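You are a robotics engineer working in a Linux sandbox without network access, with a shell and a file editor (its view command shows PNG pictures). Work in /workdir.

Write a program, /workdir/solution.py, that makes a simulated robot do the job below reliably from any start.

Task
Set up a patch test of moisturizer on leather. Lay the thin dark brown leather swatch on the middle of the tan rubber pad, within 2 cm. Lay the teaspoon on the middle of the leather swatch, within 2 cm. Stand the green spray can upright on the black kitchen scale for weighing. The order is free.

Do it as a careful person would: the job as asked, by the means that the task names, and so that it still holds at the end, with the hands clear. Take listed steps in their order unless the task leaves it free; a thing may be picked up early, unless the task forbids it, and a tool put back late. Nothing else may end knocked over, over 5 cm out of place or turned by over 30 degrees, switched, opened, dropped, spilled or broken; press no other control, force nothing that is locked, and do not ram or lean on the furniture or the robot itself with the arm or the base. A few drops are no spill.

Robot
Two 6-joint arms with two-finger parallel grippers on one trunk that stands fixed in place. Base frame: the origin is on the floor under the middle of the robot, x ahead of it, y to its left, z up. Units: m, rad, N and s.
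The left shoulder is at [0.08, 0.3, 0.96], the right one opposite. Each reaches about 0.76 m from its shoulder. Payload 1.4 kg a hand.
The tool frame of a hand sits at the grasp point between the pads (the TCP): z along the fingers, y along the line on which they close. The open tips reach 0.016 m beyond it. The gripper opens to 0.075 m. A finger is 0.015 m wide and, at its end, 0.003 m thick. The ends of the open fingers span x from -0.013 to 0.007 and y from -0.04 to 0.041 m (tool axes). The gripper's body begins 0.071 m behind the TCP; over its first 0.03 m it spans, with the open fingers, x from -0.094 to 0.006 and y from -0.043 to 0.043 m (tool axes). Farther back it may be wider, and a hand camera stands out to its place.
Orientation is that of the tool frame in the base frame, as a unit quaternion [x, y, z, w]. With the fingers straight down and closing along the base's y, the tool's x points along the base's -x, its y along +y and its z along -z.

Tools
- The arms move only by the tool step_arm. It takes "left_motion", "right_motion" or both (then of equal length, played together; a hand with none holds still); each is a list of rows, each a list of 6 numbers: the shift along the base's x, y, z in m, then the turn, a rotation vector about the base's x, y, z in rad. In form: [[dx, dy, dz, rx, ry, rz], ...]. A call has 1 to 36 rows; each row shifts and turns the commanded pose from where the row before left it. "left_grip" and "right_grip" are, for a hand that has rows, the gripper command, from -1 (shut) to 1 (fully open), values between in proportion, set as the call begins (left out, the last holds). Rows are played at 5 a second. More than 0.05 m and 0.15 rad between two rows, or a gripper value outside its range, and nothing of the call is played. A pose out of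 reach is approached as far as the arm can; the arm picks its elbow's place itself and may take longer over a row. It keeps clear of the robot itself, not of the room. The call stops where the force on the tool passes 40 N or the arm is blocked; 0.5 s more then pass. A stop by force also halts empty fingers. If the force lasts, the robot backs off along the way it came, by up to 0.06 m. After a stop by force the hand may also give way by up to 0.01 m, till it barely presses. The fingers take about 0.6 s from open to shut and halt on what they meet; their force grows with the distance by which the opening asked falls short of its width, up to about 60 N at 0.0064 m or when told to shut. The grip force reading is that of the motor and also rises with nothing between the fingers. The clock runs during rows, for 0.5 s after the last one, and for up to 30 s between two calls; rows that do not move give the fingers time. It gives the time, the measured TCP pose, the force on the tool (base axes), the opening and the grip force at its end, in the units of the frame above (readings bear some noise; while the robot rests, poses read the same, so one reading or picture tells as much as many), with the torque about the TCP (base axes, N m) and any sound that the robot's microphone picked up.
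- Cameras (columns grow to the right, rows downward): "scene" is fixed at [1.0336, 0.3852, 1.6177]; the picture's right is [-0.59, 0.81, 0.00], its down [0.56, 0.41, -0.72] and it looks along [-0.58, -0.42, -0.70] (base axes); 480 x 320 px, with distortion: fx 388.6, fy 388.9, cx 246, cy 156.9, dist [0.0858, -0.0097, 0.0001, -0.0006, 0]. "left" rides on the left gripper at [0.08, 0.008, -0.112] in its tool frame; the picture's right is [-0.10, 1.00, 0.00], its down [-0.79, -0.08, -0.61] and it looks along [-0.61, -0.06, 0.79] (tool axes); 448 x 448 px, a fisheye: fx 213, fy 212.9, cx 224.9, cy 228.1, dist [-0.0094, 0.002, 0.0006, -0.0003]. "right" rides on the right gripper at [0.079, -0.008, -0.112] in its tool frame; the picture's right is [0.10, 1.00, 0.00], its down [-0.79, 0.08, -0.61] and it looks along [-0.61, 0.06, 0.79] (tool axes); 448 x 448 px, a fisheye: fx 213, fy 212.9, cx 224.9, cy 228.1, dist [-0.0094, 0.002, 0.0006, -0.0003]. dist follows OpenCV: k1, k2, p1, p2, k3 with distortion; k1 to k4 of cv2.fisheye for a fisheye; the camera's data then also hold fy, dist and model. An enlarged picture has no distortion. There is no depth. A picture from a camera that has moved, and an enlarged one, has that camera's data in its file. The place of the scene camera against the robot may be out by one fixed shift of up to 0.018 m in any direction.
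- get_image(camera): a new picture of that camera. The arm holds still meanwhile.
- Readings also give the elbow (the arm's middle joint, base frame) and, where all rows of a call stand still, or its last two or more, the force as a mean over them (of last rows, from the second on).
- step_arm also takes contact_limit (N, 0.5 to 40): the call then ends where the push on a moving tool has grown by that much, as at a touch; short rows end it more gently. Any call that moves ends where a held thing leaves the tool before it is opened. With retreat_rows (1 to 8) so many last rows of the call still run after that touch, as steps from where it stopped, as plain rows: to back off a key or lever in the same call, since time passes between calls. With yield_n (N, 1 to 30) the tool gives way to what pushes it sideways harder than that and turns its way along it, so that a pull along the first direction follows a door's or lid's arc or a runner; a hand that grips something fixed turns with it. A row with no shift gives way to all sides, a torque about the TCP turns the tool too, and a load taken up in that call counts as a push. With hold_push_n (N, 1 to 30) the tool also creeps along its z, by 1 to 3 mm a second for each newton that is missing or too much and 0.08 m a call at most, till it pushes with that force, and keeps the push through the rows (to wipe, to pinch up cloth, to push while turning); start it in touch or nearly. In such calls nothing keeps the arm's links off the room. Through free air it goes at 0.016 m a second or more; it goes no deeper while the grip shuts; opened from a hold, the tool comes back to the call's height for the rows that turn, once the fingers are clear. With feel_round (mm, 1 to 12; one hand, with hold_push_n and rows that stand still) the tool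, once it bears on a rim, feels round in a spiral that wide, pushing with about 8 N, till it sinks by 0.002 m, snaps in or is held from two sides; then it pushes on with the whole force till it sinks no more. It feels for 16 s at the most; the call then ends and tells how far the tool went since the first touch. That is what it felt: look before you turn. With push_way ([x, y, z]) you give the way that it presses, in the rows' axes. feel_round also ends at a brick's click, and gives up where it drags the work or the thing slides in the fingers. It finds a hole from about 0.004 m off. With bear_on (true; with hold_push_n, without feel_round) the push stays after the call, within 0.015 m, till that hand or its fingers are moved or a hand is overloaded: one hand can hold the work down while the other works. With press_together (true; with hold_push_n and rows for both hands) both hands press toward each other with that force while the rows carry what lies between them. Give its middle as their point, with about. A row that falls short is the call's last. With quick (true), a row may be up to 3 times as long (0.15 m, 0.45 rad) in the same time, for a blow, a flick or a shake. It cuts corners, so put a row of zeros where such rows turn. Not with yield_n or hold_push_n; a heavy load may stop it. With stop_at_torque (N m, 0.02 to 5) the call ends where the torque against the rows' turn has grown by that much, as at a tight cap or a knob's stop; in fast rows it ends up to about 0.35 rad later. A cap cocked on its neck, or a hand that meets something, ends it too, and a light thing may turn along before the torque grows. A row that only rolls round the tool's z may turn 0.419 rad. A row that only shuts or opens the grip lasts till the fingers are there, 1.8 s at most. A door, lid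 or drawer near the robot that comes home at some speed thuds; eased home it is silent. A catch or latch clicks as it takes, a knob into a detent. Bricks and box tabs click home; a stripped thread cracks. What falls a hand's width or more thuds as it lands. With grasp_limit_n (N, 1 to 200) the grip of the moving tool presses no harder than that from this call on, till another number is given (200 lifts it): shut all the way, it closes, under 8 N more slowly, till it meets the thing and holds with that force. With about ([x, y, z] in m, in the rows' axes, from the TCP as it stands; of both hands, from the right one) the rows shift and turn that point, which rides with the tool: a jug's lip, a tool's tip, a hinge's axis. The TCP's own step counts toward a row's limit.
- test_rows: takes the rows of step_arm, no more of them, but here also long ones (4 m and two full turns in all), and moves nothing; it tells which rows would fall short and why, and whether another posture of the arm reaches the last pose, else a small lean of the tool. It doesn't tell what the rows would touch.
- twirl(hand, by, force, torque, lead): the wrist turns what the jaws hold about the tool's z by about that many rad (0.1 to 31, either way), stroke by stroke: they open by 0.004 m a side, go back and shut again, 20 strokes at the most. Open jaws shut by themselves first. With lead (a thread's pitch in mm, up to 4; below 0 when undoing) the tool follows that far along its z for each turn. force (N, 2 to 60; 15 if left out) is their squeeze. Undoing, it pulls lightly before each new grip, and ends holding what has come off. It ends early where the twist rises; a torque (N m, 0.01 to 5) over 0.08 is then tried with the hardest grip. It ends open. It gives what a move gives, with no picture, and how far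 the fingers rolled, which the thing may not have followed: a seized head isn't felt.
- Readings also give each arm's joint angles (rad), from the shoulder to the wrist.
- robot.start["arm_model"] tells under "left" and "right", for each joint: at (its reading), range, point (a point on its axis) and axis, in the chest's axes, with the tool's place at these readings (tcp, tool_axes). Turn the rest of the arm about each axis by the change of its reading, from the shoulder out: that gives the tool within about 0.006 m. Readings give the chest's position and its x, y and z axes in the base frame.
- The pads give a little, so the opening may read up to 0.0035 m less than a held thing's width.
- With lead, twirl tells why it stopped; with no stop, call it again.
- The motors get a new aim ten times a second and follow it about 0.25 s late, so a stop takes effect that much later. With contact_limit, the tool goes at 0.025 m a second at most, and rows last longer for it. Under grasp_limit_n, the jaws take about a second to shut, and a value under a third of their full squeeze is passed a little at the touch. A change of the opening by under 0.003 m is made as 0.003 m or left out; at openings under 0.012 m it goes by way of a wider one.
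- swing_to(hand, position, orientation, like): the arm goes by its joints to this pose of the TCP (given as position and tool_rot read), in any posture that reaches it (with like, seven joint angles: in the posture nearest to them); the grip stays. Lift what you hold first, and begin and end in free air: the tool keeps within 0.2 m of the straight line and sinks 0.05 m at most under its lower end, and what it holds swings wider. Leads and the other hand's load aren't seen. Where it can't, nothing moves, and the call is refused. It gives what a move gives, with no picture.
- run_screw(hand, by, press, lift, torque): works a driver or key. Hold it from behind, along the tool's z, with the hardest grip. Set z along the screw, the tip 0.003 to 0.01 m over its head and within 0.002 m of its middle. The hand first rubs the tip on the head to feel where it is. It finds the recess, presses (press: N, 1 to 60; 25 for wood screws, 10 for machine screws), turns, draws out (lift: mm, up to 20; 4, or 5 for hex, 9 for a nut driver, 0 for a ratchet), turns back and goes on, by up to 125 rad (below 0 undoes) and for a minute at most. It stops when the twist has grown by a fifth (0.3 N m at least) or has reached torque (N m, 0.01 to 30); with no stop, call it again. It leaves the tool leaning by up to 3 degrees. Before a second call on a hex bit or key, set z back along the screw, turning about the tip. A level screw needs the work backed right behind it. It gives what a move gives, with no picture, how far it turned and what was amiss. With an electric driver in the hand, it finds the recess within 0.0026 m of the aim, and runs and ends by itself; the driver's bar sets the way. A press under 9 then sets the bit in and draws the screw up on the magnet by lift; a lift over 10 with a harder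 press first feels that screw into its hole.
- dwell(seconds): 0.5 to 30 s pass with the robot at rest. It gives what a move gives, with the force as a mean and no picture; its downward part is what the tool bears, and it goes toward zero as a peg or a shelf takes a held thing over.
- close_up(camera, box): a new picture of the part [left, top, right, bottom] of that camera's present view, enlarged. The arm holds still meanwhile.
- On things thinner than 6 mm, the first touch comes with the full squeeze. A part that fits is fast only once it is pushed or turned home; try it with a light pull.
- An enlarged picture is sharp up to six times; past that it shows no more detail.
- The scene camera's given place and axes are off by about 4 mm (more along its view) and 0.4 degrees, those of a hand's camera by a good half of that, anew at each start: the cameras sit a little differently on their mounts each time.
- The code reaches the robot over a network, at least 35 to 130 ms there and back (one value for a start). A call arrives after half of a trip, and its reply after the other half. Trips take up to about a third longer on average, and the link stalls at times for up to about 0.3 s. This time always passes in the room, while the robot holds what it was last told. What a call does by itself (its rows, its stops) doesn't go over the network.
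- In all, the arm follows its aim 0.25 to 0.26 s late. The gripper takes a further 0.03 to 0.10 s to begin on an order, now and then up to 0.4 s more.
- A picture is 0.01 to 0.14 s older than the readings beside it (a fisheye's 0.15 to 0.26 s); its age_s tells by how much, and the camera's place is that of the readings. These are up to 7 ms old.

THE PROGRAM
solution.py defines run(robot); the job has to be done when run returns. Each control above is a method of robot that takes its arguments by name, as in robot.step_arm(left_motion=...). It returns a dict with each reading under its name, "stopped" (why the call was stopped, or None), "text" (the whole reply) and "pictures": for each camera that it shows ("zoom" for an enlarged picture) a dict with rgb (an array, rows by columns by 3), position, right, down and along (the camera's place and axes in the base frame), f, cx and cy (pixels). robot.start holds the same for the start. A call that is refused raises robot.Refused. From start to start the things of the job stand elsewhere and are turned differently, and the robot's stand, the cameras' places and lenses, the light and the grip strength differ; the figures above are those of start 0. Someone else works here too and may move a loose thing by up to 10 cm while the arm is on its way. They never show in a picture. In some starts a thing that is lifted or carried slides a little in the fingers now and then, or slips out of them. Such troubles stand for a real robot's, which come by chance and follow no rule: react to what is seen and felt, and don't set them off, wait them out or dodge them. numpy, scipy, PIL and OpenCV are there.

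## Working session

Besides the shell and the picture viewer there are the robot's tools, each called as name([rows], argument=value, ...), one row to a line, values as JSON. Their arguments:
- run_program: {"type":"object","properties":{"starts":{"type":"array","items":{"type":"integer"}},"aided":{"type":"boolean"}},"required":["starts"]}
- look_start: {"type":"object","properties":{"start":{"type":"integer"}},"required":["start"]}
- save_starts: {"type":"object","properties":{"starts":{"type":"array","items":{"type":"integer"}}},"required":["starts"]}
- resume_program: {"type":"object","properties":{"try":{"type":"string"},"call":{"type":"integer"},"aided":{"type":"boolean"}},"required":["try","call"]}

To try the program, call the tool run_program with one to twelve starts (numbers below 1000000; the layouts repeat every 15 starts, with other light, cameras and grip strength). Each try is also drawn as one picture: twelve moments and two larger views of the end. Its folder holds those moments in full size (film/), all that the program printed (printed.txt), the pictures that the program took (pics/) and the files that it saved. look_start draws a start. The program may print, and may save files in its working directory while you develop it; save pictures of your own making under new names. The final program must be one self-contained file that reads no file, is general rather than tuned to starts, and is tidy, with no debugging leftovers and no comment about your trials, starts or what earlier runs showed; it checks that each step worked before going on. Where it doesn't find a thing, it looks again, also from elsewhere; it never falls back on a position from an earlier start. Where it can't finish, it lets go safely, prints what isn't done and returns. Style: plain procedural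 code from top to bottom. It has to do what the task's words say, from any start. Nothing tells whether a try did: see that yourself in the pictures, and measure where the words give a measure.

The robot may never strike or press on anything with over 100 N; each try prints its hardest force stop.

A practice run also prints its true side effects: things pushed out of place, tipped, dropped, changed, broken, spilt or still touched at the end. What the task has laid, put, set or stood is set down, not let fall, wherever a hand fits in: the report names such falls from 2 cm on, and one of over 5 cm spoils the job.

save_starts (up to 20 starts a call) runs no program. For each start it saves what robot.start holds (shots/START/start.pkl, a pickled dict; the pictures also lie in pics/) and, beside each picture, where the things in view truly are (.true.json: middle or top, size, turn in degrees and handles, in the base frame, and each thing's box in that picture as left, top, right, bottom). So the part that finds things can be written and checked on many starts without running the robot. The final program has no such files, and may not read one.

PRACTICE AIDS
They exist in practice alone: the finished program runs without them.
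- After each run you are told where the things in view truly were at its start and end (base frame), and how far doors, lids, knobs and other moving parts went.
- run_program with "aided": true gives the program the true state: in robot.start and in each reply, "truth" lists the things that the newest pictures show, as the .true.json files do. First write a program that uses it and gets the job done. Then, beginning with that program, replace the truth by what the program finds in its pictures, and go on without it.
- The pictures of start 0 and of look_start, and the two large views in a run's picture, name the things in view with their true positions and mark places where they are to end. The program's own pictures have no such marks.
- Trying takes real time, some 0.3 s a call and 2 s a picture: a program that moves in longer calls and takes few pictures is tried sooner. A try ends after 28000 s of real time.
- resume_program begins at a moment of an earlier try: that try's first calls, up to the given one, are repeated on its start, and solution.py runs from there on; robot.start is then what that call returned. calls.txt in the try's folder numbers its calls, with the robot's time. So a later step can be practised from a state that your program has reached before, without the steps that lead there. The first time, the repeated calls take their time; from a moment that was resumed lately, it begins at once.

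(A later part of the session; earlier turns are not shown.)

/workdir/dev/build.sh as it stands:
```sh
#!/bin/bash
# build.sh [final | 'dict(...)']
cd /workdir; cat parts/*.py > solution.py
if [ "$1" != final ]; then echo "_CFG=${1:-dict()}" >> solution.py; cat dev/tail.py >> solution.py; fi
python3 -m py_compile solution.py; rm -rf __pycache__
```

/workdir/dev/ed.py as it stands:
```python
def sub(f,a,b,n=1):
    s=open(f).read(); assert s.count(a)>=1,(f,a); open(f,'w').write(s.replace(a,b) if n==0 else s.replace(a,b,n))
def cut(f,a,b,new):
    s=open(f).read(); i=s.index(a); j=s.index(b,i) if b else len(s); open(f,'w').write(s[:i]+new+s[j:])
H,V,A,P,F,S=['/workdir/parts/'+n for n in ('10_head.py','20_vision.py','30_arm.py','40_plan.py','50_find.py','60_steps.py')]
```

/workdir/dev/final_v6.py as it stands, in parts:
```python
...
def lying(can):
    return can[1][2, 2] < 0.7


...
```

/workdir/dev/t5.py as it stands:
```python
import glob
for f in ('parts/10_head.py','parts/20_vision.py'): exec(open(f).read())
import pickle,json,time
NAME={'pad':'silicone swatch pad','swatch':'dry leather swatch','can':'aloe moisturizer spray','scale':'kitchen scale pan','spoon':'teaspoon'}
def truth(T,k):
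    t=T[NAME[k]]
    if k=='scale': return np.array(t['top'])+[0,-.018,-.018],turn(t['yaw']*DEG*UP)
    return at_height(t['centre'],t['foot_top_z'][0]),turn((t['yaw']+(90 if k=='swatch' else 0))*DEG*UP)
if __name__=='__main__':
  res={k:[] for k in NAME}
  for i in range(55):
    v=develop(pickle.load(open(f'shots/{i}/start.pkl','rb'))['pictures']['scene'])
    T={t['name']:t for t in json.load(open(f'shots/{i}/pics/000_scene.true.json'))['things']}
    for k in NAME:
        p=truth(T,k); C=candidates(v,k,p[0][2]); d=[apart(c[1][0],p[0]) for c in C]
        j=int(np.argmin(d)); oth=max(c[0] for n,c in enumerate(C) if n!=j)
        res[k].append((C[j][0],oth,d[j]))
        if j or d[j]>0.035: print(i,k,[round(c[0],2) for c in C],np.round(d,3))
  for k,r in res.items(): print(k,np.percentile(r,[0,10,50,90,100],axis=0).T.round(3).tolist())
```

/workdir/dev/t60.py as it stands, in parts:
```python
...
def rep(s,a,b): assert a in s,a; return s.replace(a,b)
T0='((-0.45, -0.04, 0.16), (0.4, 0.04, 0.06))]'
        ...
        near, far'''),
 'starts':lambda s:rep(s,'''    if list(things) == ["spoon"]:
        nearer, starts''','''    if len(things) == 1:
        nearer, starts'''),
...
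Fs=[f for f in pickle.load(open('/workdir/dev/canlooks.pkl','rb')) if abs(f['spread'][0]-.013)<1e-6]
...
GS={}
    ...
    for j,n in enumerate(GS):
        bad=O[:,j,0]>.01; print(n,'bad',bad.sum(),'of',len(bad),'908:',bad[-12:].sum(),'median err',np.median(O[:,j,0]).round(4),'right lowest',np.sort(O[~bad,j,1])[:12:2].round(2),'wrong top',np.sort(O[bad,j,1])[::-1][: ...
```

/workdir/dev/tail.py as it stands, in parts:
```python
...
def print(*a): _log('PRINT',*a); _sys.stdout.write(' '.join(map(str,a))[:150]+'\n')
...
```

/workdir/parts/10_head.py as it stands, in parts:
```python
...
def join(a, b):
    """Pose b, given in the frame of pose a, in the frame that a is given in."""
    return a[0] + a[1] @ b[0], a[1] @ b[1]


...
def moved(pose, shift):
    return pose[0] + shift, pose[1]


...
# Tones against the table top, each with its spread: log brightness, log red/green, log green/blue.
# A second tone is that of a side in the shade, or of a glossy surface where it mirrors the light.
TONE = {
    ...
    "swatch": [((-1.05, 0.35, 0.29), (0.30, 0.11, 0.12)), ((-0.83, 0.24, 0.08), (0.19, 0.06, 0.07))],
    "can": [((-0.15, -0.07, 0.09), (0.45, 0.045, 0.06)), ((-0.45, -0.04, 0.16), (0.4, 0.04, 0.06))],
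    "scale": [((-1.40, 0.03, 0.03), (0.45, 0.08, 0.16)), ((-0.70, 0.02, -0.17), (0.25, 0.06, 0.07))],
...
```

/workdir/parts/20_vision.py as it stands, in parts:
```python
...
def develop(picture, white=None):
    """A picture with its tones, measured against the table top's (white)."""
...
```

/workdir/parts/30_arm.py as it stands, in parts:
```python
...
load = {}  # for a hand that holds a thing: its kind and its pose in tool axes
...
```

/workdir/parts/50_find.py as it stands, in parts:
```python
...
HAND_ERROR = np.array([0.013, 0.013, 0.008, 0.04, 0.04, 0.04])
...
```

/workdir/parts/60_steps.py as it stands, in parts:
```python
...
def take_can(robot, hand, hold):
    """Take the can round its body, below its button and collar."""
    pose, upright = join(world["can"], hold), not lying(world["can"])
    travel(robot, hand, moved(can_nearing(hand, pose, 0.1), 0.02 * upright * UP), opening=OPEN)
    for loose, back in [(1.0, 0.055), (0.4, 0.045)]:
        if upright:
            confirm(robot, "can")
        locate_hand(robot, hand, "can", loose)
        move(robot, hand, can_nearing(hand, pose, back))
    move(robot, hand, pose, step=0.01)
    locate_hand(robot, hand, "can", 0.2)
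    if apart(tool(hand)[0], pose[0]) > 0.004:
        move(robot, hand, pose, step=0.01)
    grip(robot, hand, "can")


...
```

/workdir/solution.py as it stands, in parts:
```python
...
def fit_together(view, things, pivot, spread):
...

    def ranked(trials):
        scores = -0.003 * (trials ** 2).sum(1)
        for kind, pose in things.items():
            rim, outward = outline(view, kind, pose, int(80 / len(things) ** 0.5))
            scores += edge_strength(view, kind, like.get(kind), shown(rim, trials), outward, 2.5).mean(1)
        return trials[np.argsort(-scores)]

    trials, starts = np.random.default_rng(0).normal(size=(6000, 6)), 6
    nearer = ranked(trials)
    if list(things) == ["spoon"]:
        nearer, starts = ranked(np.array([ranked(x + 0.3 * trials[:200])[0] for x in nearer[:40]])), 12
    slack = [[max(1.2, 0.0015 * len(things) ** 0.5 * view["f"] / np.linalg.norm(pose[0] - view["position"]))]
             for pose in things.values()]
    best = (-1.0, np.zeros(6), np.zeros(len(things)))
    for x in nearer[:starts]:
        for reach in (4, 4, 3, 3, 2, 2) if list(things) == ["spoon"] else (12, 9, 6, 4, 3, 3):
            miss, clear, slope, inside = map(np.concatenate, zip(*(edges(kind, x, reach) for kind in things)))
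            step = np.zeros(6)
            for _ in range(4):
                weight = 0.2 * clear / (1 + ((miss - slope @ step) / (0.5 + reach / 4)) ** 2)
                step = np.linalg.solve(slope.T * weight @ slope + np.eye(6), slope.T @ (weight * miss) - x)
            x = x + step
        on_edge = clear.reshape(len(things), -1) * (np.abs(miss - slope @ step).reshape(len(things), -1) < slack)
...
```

```bash
cd /workdir && python3 - <<'E'
s=open('dev/t60.py').read()
s=s.replace(""" 'starts':""",""" 'wider':lambda s:rep(s,T0,'((-0.6, -0.03, 0.18), (0.45, 0.065, 0.07))]'),
 'starts':""")
s=s.replace("np.sort(O[bad,j,0])[::-1][:10].round(3))","[(Fs[i//2]['name'],O[i,j].round(3)) for i in np.flatnonzero(bad)])")
open('dev/t60.py','w').write(s)
E
export OMP_NUM_THREADS=1 OPENBLAS_NUM_THREADS=1; time python3 dev/t60.py wide+starts wide+sharp+starts tone+starts tone+sharp+starts
```

```text
wide+starts bad 5 of 308 908: 0 median err 0.0015 right lowest [0.61 0.61 0.63 0.64 0.65 0.66] wrong top [0.87 0.71 0.7  0.56 0.56] [('020_start9:53', array([0.025, 0.698])), ('036_start41:48', array([0.019, 0.866])), ('036_start531:38', array([0.025, 0.707])), ('047_start623:44', array([0.059, 0.564])), ('050_start712:35', array([0.019, 0.562]))]
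wide+sharp+starts bad 4 of 308 908: 0 median err 0.0015 right lowest [0.6  0.62 0.63 0.64 0.65 0.67] wrong top [0.87 0.86 0.68 0.55] [('018_start8:31', array([0.013, 0.865])), ('020_start9:53', array([0.025, 0.684])), ('036_start41:48', array([0.019, 0.862])), ('047_start623:44', array([0.019, 0.551]))]
tone+starts bad 3 of 308 908: 0 median err 0.0013 right lowest [0.64 0.65 0.65 0.66 0.67 0.68] wrong top [0.7  0.63 0.56] [('020_start9:53', array([0.025, 0.698])), ('036_start531:38', array([0.025, 0.633])), ('047_start623:44', array([0.051, 0.556]))]
tone+sharp+starts bad 3 of 308 908: 0 median err 0.0013 right lowest [0.62 0.64 0.65 0.65 0.67 0.68] wrong top [0.9  0.68 0.58] [('018_start8:31', array([0.013, 0.897])), ('020_start9:53', array([0.025, 0.684])), ('047_start623:44', array([0.019, 0.582]))]
real	4m17.187s
user	7m45.509s
sys	0m14.374s
```

```bash
cd /workdir && grep -l "shots" dev/t*.py | tr '\n' ' '; ls shots | wc -l; ls -t $(grep -l "shots" dev/t*.py) | head -2 | xargs tail -n +1
```

```text
dev/t1.py dev/t18.py dev/t22.py dev/t29.py dev/t33.py dev/t36.py dev/t38.py dev/t4.py dev/t42.py dev/t43.py dev/t5.py dev/t55.py dev/t6.py dev/t8.py dev/tab.py 115
==> dev/t55.py <==
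import glob,json,pickle
for f in sorted(glob.glob('/workdir/parts/*.py')): exec(open(f).read())
N={'pad':'silicone swatch pad','swatch':'dry leather swatch','can':'aloe moisturizer spray','scale':'kitchen scale pan','spoon':'teaspoon'}
for s in range(15):
    T={}
    for p in glob.glob(f'/workdir/shots/{s}/pics/*.true.json'):
        j=json.load(open(p)); T.update({t['name']:t for t in (j if isinstance(j,list) else j['things'])})
    out=[]
    for sh in ([0,0,0],[-.02,.01,0],[.02,-.01,0]):
        bias.update({h:(np.zeros(3),np.eye(3)) for h in BASE}); world.clear()
        for h in BASE:
            p=posture(h,folded(h,.5))[0]; reading[h+'_position']=p[0]; reading[h+'_tool_rot']=Rotation.from_matrix(p[1]).as_quat(); reading[h+'_joint angles']=[0]*7
        for k,n in N.items():
            t=T[n]; c=np.array(t.get('centre',t.get('top')))+sh-[0,.018*(k=='scale'),0]
            note(k,(at_height(c,POT_TOP if k=='swatch' else TABLE),turn((t['yaw']+90*(k=='swatch'))*DEG*UP)))
        try:
            h,g=plan_swatch_grip(); pose=join(world['swatch'],g)
            out.append(f"{h[0]} yaw {heading(g[1][:,2])/DEG:4.0f} r{np.sign(g[1][2,1]):+.0f} room {1e3*room(h,[backed(pose,.06)],obstacles(h,('swatch','pot')),.06):3.0f}/{1e3*room(h,[backed(pose,.075)],obstacles(h,('swatch','pot')),.06):3.0f}")
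        except Setback as e: out.append(str(e))
    print(s,*out,sep=' | ')

==> dev/t42.py <==
# offline: first-guess ranking for the flat things and the can from the start picture
import os; os.environ['OMP_NUM_THREADS']='1'; os.environ['OPENBLAS_NUM_THREADS']='1'
import sys,glob,pickle,json,time
for f in sorted(glob.glob('/workdir/parts/*.py')): exec(open(f).read())
exec(open('dev/t5.py').read().split("import pickle,json,time")[1].split("if __name__")[0])
cv2.setNumThreads(1)
from multiprocessing import Pool
def close_view(robot,camera,kind,pose,margin=0): 
    w=latest[camera]
    return w if in_picture(w,project(w,SHAPE[kind]@pose[1].T+pose[0])).mean()>=0.4 else None
def one(i):
    st=pickle.load(open(f'shots/{i}/start.pkl','rb')); reading.update(st); v=develop(st['pictures']['scene']); latest['scene']=v
    bias.update({h:(np.zeros(3),np.eye(3)) for h in BASE}); world.clear(); table['edge']=table_edge(v)
    T={t['name']:t for t in json.load(open(f'shots/{i}/pics/000_scene.true.json'))['things']}
    out={}
    for k in sys.argv[1].split(','):
        p=find(None,'scene',k); t=truth(T,k)
        if p is None: out[k]=(9,0,0,1-in_plain_sight(v,k,t)); continue
        note(k,p); dy=(heading(p[1][:,0])-heading(t[1][:,0]))/DEG
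        out[k]=(apart(p[0],t[0]),0 if k=='can' else (dy+180)%360-180 if k=='scale' else (dy+90)%180-90,measure(None,'scene',k,p)[1],1-in_plain_sight(v,k,t))
    return i,out,v['position']
if __name__=='__main__':
    ids=sorted(int(os.path.basename(d)) for d in glob.glob('shots/*'))
    if len(sys.argv)>2: ids=[i for i in ids if i>=int(sys.argv[2])]
    with Pool() as P: R=P.map(one,ids)
    for k in sys.argv[1].split(','):
        print(k,np.percentile([np.abs(o[k]) for i,o,p in R],[0,5,50,95,100],axis=0).T.round(3).tolist())
        for i,o,p in R:
            if o[k][0]>0.032 or abs(o[k][1])>8 or o[k][2]<0.55: print('  ',i,i%15,p.round(2),np.round(o[k],3))
```

```bash
cd /workdir && cat > dev/t61.py <<'E'
import sys; sys.argv=['x','tone+starts']
exec(open('/workdir/dev/t60.py').read().split('def one(i)')[0])
G=GS['tone+starts']
Fs=[f for f in pickle.load(open('/workdir/dev/canlooks.pkl','rb')) if f['spread'][0]<.012 and '313' not in f['name']]
def loc(v,g,loose):
    c,s=G['fit_together'](v,{'can':g},v['position'],loose*HAND_ERROR); seen,sh=G['fit'](v,'can',join(c,g),(0.003,0.003,0.002,0.004,0.004,0.01)); return seen,max(sh,s['can'])
def one(i):
    f=Fs[i]; v=develop(f['view'],f['view']['white']); rng=np.random.default_rng(i); ref=f['ref']; m0=ref[0]+.118*ref[1][:,2]; l=round(f['spread'][0]/.013,1)
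    far=moved(ref,(m0-v['position'])/np.linalg.norm(m0-v['position'])*rng.uniform(.02,.04)+rng.normal(size=3)*.003); row=[]
    for g,loose in [(f['things']['can'],l),(far,l)]+([(f['things']['can'],.9),(far,.9)] if l>.3 else [(f['things']['can'],.5),(far,.5)]):
        seen,s=loc(v,g,loose); row.append((np.linalg.norm(seen[0]+.118*seen[1][:,2]-m0),s,l))
    return row
if __name__=='__main__':
    with Pool(2) as pool: O=np.array(pool.map(one,range(len(Fs))))
    for l in (.4,.2):
        m=O[:,0,2]==l
        for j,n in enumerate(['right','far','right loose','far loose']):
            o=O[m,j]; bad=o[:,0]>.008; print(l,n,'bad',bad.sum(),'of',len(bad),'right lowest',np.sort(o[~bad,1])[:8].round(2),'wrong top',np.sort(o[bad,1])[::-1][:60:4].round(2),'p95',np.percentile(o[:,0],95).round(4))
E
export OMP_NUM_THREADS=1 OPENBLAS_NUM_THREADS=1; time python3 dev/t61.py
```

```text
Still running in the background as job /tmp/bash_jobs.1000/9af484465cf5 (pid 11175).
```

```bash
cat /tmp/bash_jobs.1000/9af484465cf5/stdout
```

```text
0.4 right bad 0 of 145 right lowest [0.66 0.67 0.67 0.7  0.71 0.72 0.74 0.74] wrong top [] p95 0.0039
0.4 far bad 112 of 145 right lowest [0.7  0.72 0.73 0.75 0.75 0.75 0.76 0.77] wrong top [0.86 0.76 0.74 0.71 0.7  0.69 0.69 0.68 0.67 0.66 0.65 0.65 0.64 0.64
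 0.63] p95 0.0473
0.4 right loose bad 0 of 145 right lowest [0.67 0.74 0.76 0.76 0.77 0.77 0.77 0.78] wrong top [] p95 0.0052
0.4 far loose bad 29 of 145 right lowest [0.68 0.69 0.73 0.74 0.75 0.76 0.76 0.76] wrong top [0.97 0.88 0.82 0.78 0.76 0.69 0.65 0.58] p95 0.0388
0.2 right bad 0 of 145 right lowest [0.42 0.61 0.63 0.63 0.63 0.64 0.65 0.65] wrong top [] p95 0.0016
0.2 far bad 142 of 145 right lowest [0.69 0.69 0.76] wrong top [0.85 0.72 0.68 0.67 0.65 0.64 0.63 0.62 0.6  0.6  0.6  0.58 0.58 0.57
 0.56] p95 0.0383
0.2 right loose bad 2 of 145 right lowest [0.4  0.63 0.64 0.65 0.68 0.68 0.68 0.68] wrong top [0.83] p95 0.0029
0.2 far loose bad 129 of 145 right lowest [0.7  0.7  0.71 0.71 0.71 0.72 0.75 0.76] wrong top [0.86 0.82 0.79 0.78 0.77 0.75 0.74 0.73 0.71 0.69 0.69 0.68 0.68 0.66
 0.65] p95 0.0395
```

```bash
cd /workdir && export OMP_NUM_THREADS=1 OPENBLAS_NUM_THREADS=1; python3 dev/t42.py can; python3 - <<'E'
exec(open('/workdir/dev/ed.py').read())
sub(H,'''    "can": [((-0.15, -0.07, 0.09), (0.45, 0.045, 0.06)), ((-0.45, -0.04, 0.16), (0.4, 0.04, 0.06))],''',
'''    "can": [((-0.15, -0.07, 0.09), (0.45, 0.045, 0.06)), ((-0.45, -0.04, 0.16), (0.4, 0.04, 0.06)),
            ((-0.60, 0.02, 0.22), (0.35, 0.03, 0.05))],''')
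sub(H,"# A second tone is that of a side in the shade, or of a glossy surface where it mirrors the light.","# Further tones are those of a side in the shade, or of a glossy surface where it mirrors the light.")
sub(V,'''    if list(things) == ["spoon"]:
        nearer, starts''','''    if list(things) in (["spoon"], ["can"]):
        nearer, starts''')
sub(S,"[(1.0, 0.055), (0.4, 0.045)]","[(1.0, 0.055), (0.9, 0.045)]")
E
python3 dev/t42.py can
```

```text
can [[0.002, 0.005, 0.015, 0.034, 9.0], [0.0, 0.0, 0.0, 0.0, 0.0], [0.0, 0.667, 0.85, 0.96, 0.992], [0.0, 0.0, 0.0, 0.029, 0.646]]
   21 6 [0.72 0.77 1.63] [0.038 0.    0.75  0.   ]
   28 13 [0.91 0.67 2.06] [0.033 0.    0.709 0.   ]
   37 7 [1.25 0.39 1.52] [0.035 0.    0.883 0.   ]
   50 5 [1.08 0.84 1.74] [0.033 0.    0.892 0.   ]
   504 9 [1.1  0.6  1.56] [0.038 0.    0.817 0.   ]
   544 4 [0.84 0.59 1.59] [0.035 0.    0.9   0.   ]
   545 5 [0.18 0.49 1.81] [0.039 0.    0.957 0.   ]
   559 4 [ 0.   -0.55  1.7 ] [9.    0.    0.    0.646]
can [[0.002, 0.005, 0.015, 0.034, 0.04], [0.0, 0.0, 0.0, 0.0, 0.0], [0.548, 0.636, 0.841, 0.96, 0.992], [0.0, 0.0, 0.0, 0.029, 0.646]]
   21 6 [0.72 0.77 1.63] [0.039 0.    0.753 0.   ]
   22 7 [0.67 0.71 1.52] [0.033 0.    0.628 0.   ]
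   37 7 [1.25 0.39 1.52] [0.034 0.    0.884 0.   ]
   50 5 [1.08 0.84 1.74] [0.034 0.    0.9   0.   ]
   504 9 [1.1  0.6  1.56] [0.04  0.    0.783 0.   ]
   544 4 [0.84 0.59 1.59] [0.034 0.    0.875 0.   ]
   545 5 [0.18 0.49 1.81] [0.039 0.    0.957 0.   ]
   559 4 [ 0.   -0.55  1.7 ] [0.011 0.    0.548 0.646]
```

```bash
cd /workdir && cat > dev/t62.py <<'E'
import sys,glob,pickle,time
from multiprocessing import Pool
NEW={};OLD={}
exec(''.join(open(f).read() for f in sorted(glob.glob('/workdir/parts/*.py'))),NEW); exec(open('/workdir/dev/final_v6.py').read(),OLD)
exec(open('/workdir/dev/final_v6.py').read()); cv2.setNumThreads(1)
def one(p):
    try: F=pickle.load(open(p,'rb'))
    except Exception: return []
    out=[]; cnt={}
    for n,f in enumerate(F):
        if 'things' not in f or 'who' not in f or list(f['things'])!=['can'] or 'locate_hand' in f['who']: continue
        key=(f['who'].split('>')[-1],f['view'].get('model'),bool(lying(f['things']['can'])),f['shares']['can']>.55); cnt[key]=cnt.get(key,0)+1
        if cnt[key] not in (1,4): continue
        v=develop(f['view'],f['view']['white']); r=[]
        for G in (OLD,NEW):
            c,s=G['fit_together'](v,f['things'],f['pivot'],f['spread']); q=join(c,f['things']['can']); m=q[0]+.11*q[1][:,2]-v['position']
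            r.append((s['can'],m))
        out.append((key,p.split('/')[-2]+':%d'%n,r[0][0],r[1][0],np.linalg.norm(np.cross(r[0][1],r[1][1]))/np.linalg.norm(r[0][1])))
    return out
if __name__=='__main__':
    with Pool(2) as pool: O=[o for r in pool.map(one,sorted(glob.glob('/workdir/runs/*/fits.pkl')),chunksize=2) for o in r]
    for k in sorted({o[0] for o in O},key=str):
        a=np.array([o[2:] for o in O if o[0]==k]); print(k,len(a),np.percentile(a,[0,5,50,95,100],axis=0).T.round(3).tolist())
        print('    ',[(o[1],*np.round(o[2:],3).tolist()) for o in O if o[0]==k and (k[3] and (o[4]>.005 or o[3]<min(.6,o[2]-.05)) or not k[3] and o[3]>.6)])
E
export OMP_NUM_THREADS=1 OPENBLAS_NUM_THREADS=1; time python3 dev/t62.py
```

```text
('fit_either_way', 'fisheye', False, False) 2 [[0.128, 0.14, 0.253, 0.366, 0.378], [0.123, 0.135, 0.25, 0.365, 0.378], [0.0, 0.0, 0.002, 0.004, 0.004]]
     []
('fit_either_way', 'fisheye', True, False) 2 [[0.309, 0.312, 0.34, 0.369, 0.372], [0.303, 0.306, 0.336, 0.366, 0.369], [0.0, 0.0, 0.0, 0.0, 0.0]]
     []
('fit_either_way', 'fisheye', True, True) 1 [[0.917, 0.917, 0.917, 0.917, 0.917], [0.917, 0.917, 0.917, 0.917, 0.917], [0.0, 0.0, 0.0, 0.0, 0.0]]
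     []
('fit_either_way', None, False, False) 23 [[0.037, 0.039, 0.25, 0.478, 0.528], [0.035, 0.068, 0.281, 0.436, 0.538], [0.0, 0.0, 0.0, 0.01, 0.028]]
     []
('fit_either_way', None, False, True) 171 [[0.569, 0.619, 0.867, 0.942, 0.975], [0.548, 0.617, 0.864, 0.942, 0.975], [0.0, 0.0, 0.0, 0.0, 0.012]]
     [('021_start66:4', 0.651, 0.548, 0.011), ('021_start67:42', 0.648, 0.593, 0.012)]
('fit_either_way', None, True, False) 27 [[0.146, 0.18, 0.454, 0.525, 0.536], [0.148, 0.186, 0.452, 0.523, 0.535], [0.0, 0.0, 0.0, 0.014, 0.02]]
     []
('fit_either_way', None, True, True) 14 [[0.556, 0.56, 0.603, 0.991, 1.0], [0.554, 0.554, 0.604, 0.991, 1.0], [0.0, 0.0, 0.0, 0.001, 0.001]]
     []
('fits_both_ways', 'fisheye', False, False) 14 [[0.09, 0.107, 0.245, 0.462, 0.471], [0.089, 0.106, 0.245, 0.464, 0.471], [0.0, 0.0, 0.0, 0.001, 0.001]]
     []
('fits_both_ways', 'fisheye', False, True) 13 [[0.585, 0.605, 0.76, 0.909, 0.917], [0.583, 0.584, 0.76, 0.927, 0.958], [0.0, 0.0, 0.0, 0.0, 0.0]]
     []
('fits_both_ways', 'fisheye', True, False) 10 [[0.238, 0.281, 0.394, 0.449, 0.458], [0.237, 0.282, 0.394, 0.447, 0.455], [0.0, 0.0, 0.0, 0.0, 0.0]]
     []
('fits_both_ways', 'fisheye', True, True) 4 [[0.687, 0.688, 0.7, 0.758, 0.767], [0.687, 0.691, 0.712, 0.759, 0.767], [0.0, 0.0, 0.0, 0.0, 0.0]]
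     []
('fits_both_ways', None, False, False) 16 [[0.165, 0.168, 0.436, 0.531, 0.532], [0.163, 0.185, 0.421, 0.587, 0.612], [0.0, 0.0, 0.006, 0.024, 0.026]]
     [('043_start709:152', 0.457, 0.612, 0.011)]
('fits_both_ways', None, False, True) 104 [[0.579, 0.594, 0.837, 0.95, 0.959], [0.307, 0.595, 0.836, 0.95, 0.959], [0.0, 0.0, 0.0, 0.0, 0.029]]
     [('046_start532:199', 0.649, 0.307, 0.029)]
('fits_both_ways', None, True, False) 1 [[0.549, 0.549, 0.549, 0.549, 0.549], [0.549, 0.549, 0.549, 0.549, 0.549], [0.0, 0.0, 0.0, 0.0, 0.0]]
     []
('fits_both_ways', None, True, True) 2 [[0.587, 0.596, 0.671, 0.746, 0.754], [0.526, 0.538, 0.64, 0.743, 0.754], [0.0, 0.0, 0.001, 0.001, 0.001]]
     [('046_start532:443', 0.587, 0.526, 0.001)]
('guesses', 'fisheye', False, False) 15 [[0.114, 0.159, 0.391, 0.488, 0.518], [0.114, 0.16, 0.256, 0.497, 0.518], [0.0, 0.0, 0.0, 0.013, 0.041]]
     []
('guesses', 'fisheye', False, True) 11 [[0.623, 0.645, 0.744, 0.902, 0.917], [0.564, 0.616, 0.76, 0.919, 0.95], [0.0, 0.0, 0.0, 0.001, 0.001]]
     [('044_start709:50', 0.623, 0.564, 0.001)]
('guesses', 'fisheye', True, False) 14 [[0.22, 0.224, 0.356, 0.505, 0.532], [0.227, 0.232, 0.358, 0.507, 0.537], [0.0, 0.0, 0.0, 0.009, 0.025]]
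     []
('guesses', 'fisheye', True, True) 8 [[0.57, 0.571, 0.608, 0.699, 0.713], [0.552, 0.556, 0.606, 0.699, 0.713], [0.0, 0.0, 0.0, 0.004, 0.007]]
     [('045_start608:143', 0.57, 0.552, 0.007)]
('measure', 'fisheye', False, False) 1 [[0.416, 0.416, 0.416, 0.416, 0.416], [0.416, 0.416, 0.416, 0.416, 0.416], [0.0, 0.0, 0.0, 0.0, 0.0]]
     []
('measure', 'fisheye', False, True) 1 [[0.693, 0.693, 0.693, 0.693, 0.693], [0.693, 0.693, 0.693, 0.693, 0.693], [0.0, 0.0, 0.0, 0.0, 0.0]]
     []
('measure', None, False, False) 15 [[0.229, 0.25, 0.434, 0.502, 0.513], [0.225, 0.255, 0.434, 0.513, 0.514], [0.0, 0.0, 0.0, 0.001, 0.003]]
     []
('measure', None, False, True) 82 [[0.574, 0.734, 0.863, 0.94, 0.957], [0.516, 0.72, 0.854, 0.94, 0.95], [0.0, 0.0, 0.0, 0.0, 0.008]]
     [('018_start58:7', 0.617, 0.516, 0.008)]
('see_load', 'fisheye', False, False) 22 [[0.238, 0.253, 0.486, 0.543, 0.547], [0.259, 0.295, 0.523, 0.606, 0.616], [0.0, 0.0, 0.0, 0.024, 0.025]]
     [('020_start9:12', 0.517, 0.603, 0.0), ('029_start305:35', 0.458, 0.616, 0.007), ('046_start532:366', 0.51, 0.606, 0.009)]
('see_load', 'fisheye', False, True) 126 [[0.552, 0.571, 0.667, 0.742, 0.777], [0.546, 0.575, 0.67, 0.75, 0.793], [0.0, 0.0, 0.0, 0.003, 0.029]]
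     [('017_start15:33', 0.623, 0.546, 0.002), ('041_start607:42', 0.673, 0.732, 0.013), ('046_start532:351', 0.701, 0.708, 0.029), ('047_start622:36', 0.762, 0.759, 0.013), ('049_start712:37', 0.732, 0.737, 0.016), ('058_start532:39', 0.762, 0.768, 0.011)]
('see_load', None, False, False) 23 [[0.0, 0.256, 0.385, 0.513, 0.541], [0.0, 0.262, 0.388, 0.539, 0.755], [0.0, 0.0, 0.0, 0.0, 0.014]]
     [('051_start716:37', 0.434, 0.755, 0.014)]
('see_load', None, False, True) 118 [[0.562, 0.659, 0.773, 0.855, 0.873], [0.564, 0.662, 0.772, 0.86, 0.873], [0.0, 0.0, 0.0, 0.0, 0.006]]
     [('049_start714:36', 0.602, 0.817, 0.006)]
real	5m10.375s
user	9m35.847s
sys	0m30.023s
```

```bash
cd /workdir && python3 - <<'E'
exec(open('/workdir/dev/ed.py').read())
cut(V,"    trials, starts = np.random","    slack = [[",'''    trials = np.random.default_rng(0).normal(size=(6000, 6))
    nearer = ranked(trials)
    starts = nearer[:6]
    if list(things) in (["spoon"], ["can"]):
        refined = ranked(np.array([ranked(x + 0.3 * trials[:200])[0] for x in nearer[:40]]))[:12]
        starts = refined if "spoon" in things else np.vstack([starts, refined])
''')
sub(V,"    for x in nearer[:starts]:","    for x in starts:")
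E
export OMP_NUM_THREADS=1 OPENBLAS_NUM_THREADS=1; python3 dev/t60.py cur; python3 dev/t42.py can; dev/build.sh final; diff solution.py dev/final_v6.py
```

```text
cur bad 4 of 308 908: 0 median err 0.0013 right lowest [0.64 0.65 0.66 0.66 0.67 0.68] wrong top [0.7  0.69 0.63 0.56] [('020_start9:53', array([0.025, 0.698])), ('036_start531:38', array([0.025, 0.633])), ('046_start608:163', array([0.014, 0.693])), ('047_start623:44', array([0.051, 0.556]))]
can [[0.002, 0.005, 0.015, 0.034, 0.04], [0.0, 0.0, 0.0, 0.0, 0.0], [0.548, 0.636, 0.841, 0.96, 0.992], [0.0, 0.0, 0.0, 0.029, 0.646]]
   21 6 [0.72 0.77 1.63] [0.039 0.    0.753 0.   ]
   22 7 [0.67 0.71 1.52] [0.033 0.    0.628 0.   ]
   37 7 [1.25 0.39 1.52] [0.034 0.    0.883 0.   ]
   50 5 [1.08 0.84 1.74] [0.034 0.    0.9   0.   ]
   504 9 [1.1  0.6  1.56] [0.04  0.    0.783 0.   ]
   544 4 [0.84 0.59 1.59] [0.034 0.    0.875 0.   ]
   545 5 [0.18 0.49 1.81] [0.039 0.    0.957 0.   ]
   559 4 [ 0.   -0.55  1.7 ] [0.011 0.    0.548 0.646]
121c121
< # Further tones are those of a side in the shade, or of a glossy surface where it mirrors the light.
---
> # A second tone is that of a side in the shade, or of a glossy surface where it mirrors the light.
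126,127c126
<     "can": [((-0.15, -0.07, 0.09), (0.45, 0.045, 0.06)), ((-0.45, -0.04, 0.16), (0.4, 0.04, 0.06)),
<             ((-0.60, 0.02, 0.22), (0.35, 0.03, 0.05))],
---
>     "can": [((-0.15, -0.07, 0.09), (0.45, 0.045, 0.06)), ((-0.45, -0.04, 0.16), (0.4, 0.04, 0.06))],
294c293
<     trials = np.random.default_rng(0).normal(size=(6000, 6))
---
>     trials, starts = np.random.default_rng(0).normal(size=(6000, 6)), 6
296,299c295,296
<     starts = nearer[:6]
<     if list(things) in (["spoon"], ["can"]):
<         refined = ranked(np.array([ranked(x + 0.3 * trials[:200])[0] for x in nearer[:40]]))[:12]
<         starts = refined if "spoon" in things else np.vstack([starts, refined])
---
>     if list(things) == ["spoon"]:
>         nearer, starts = ranked(np.array([ranked(x + 0.3 * trials[:200])[0] for x in nearer[:40]])), 12
303c300
<     for x in starts:
---
>     for x in nearer[:starts]:
1435c1432
<     for loose, back in [(1.0, 0.055), (0.9, 0.045)]:
---
>     for loose, back in [(1.0, 0.055), (0.4, 0.045)]:
```

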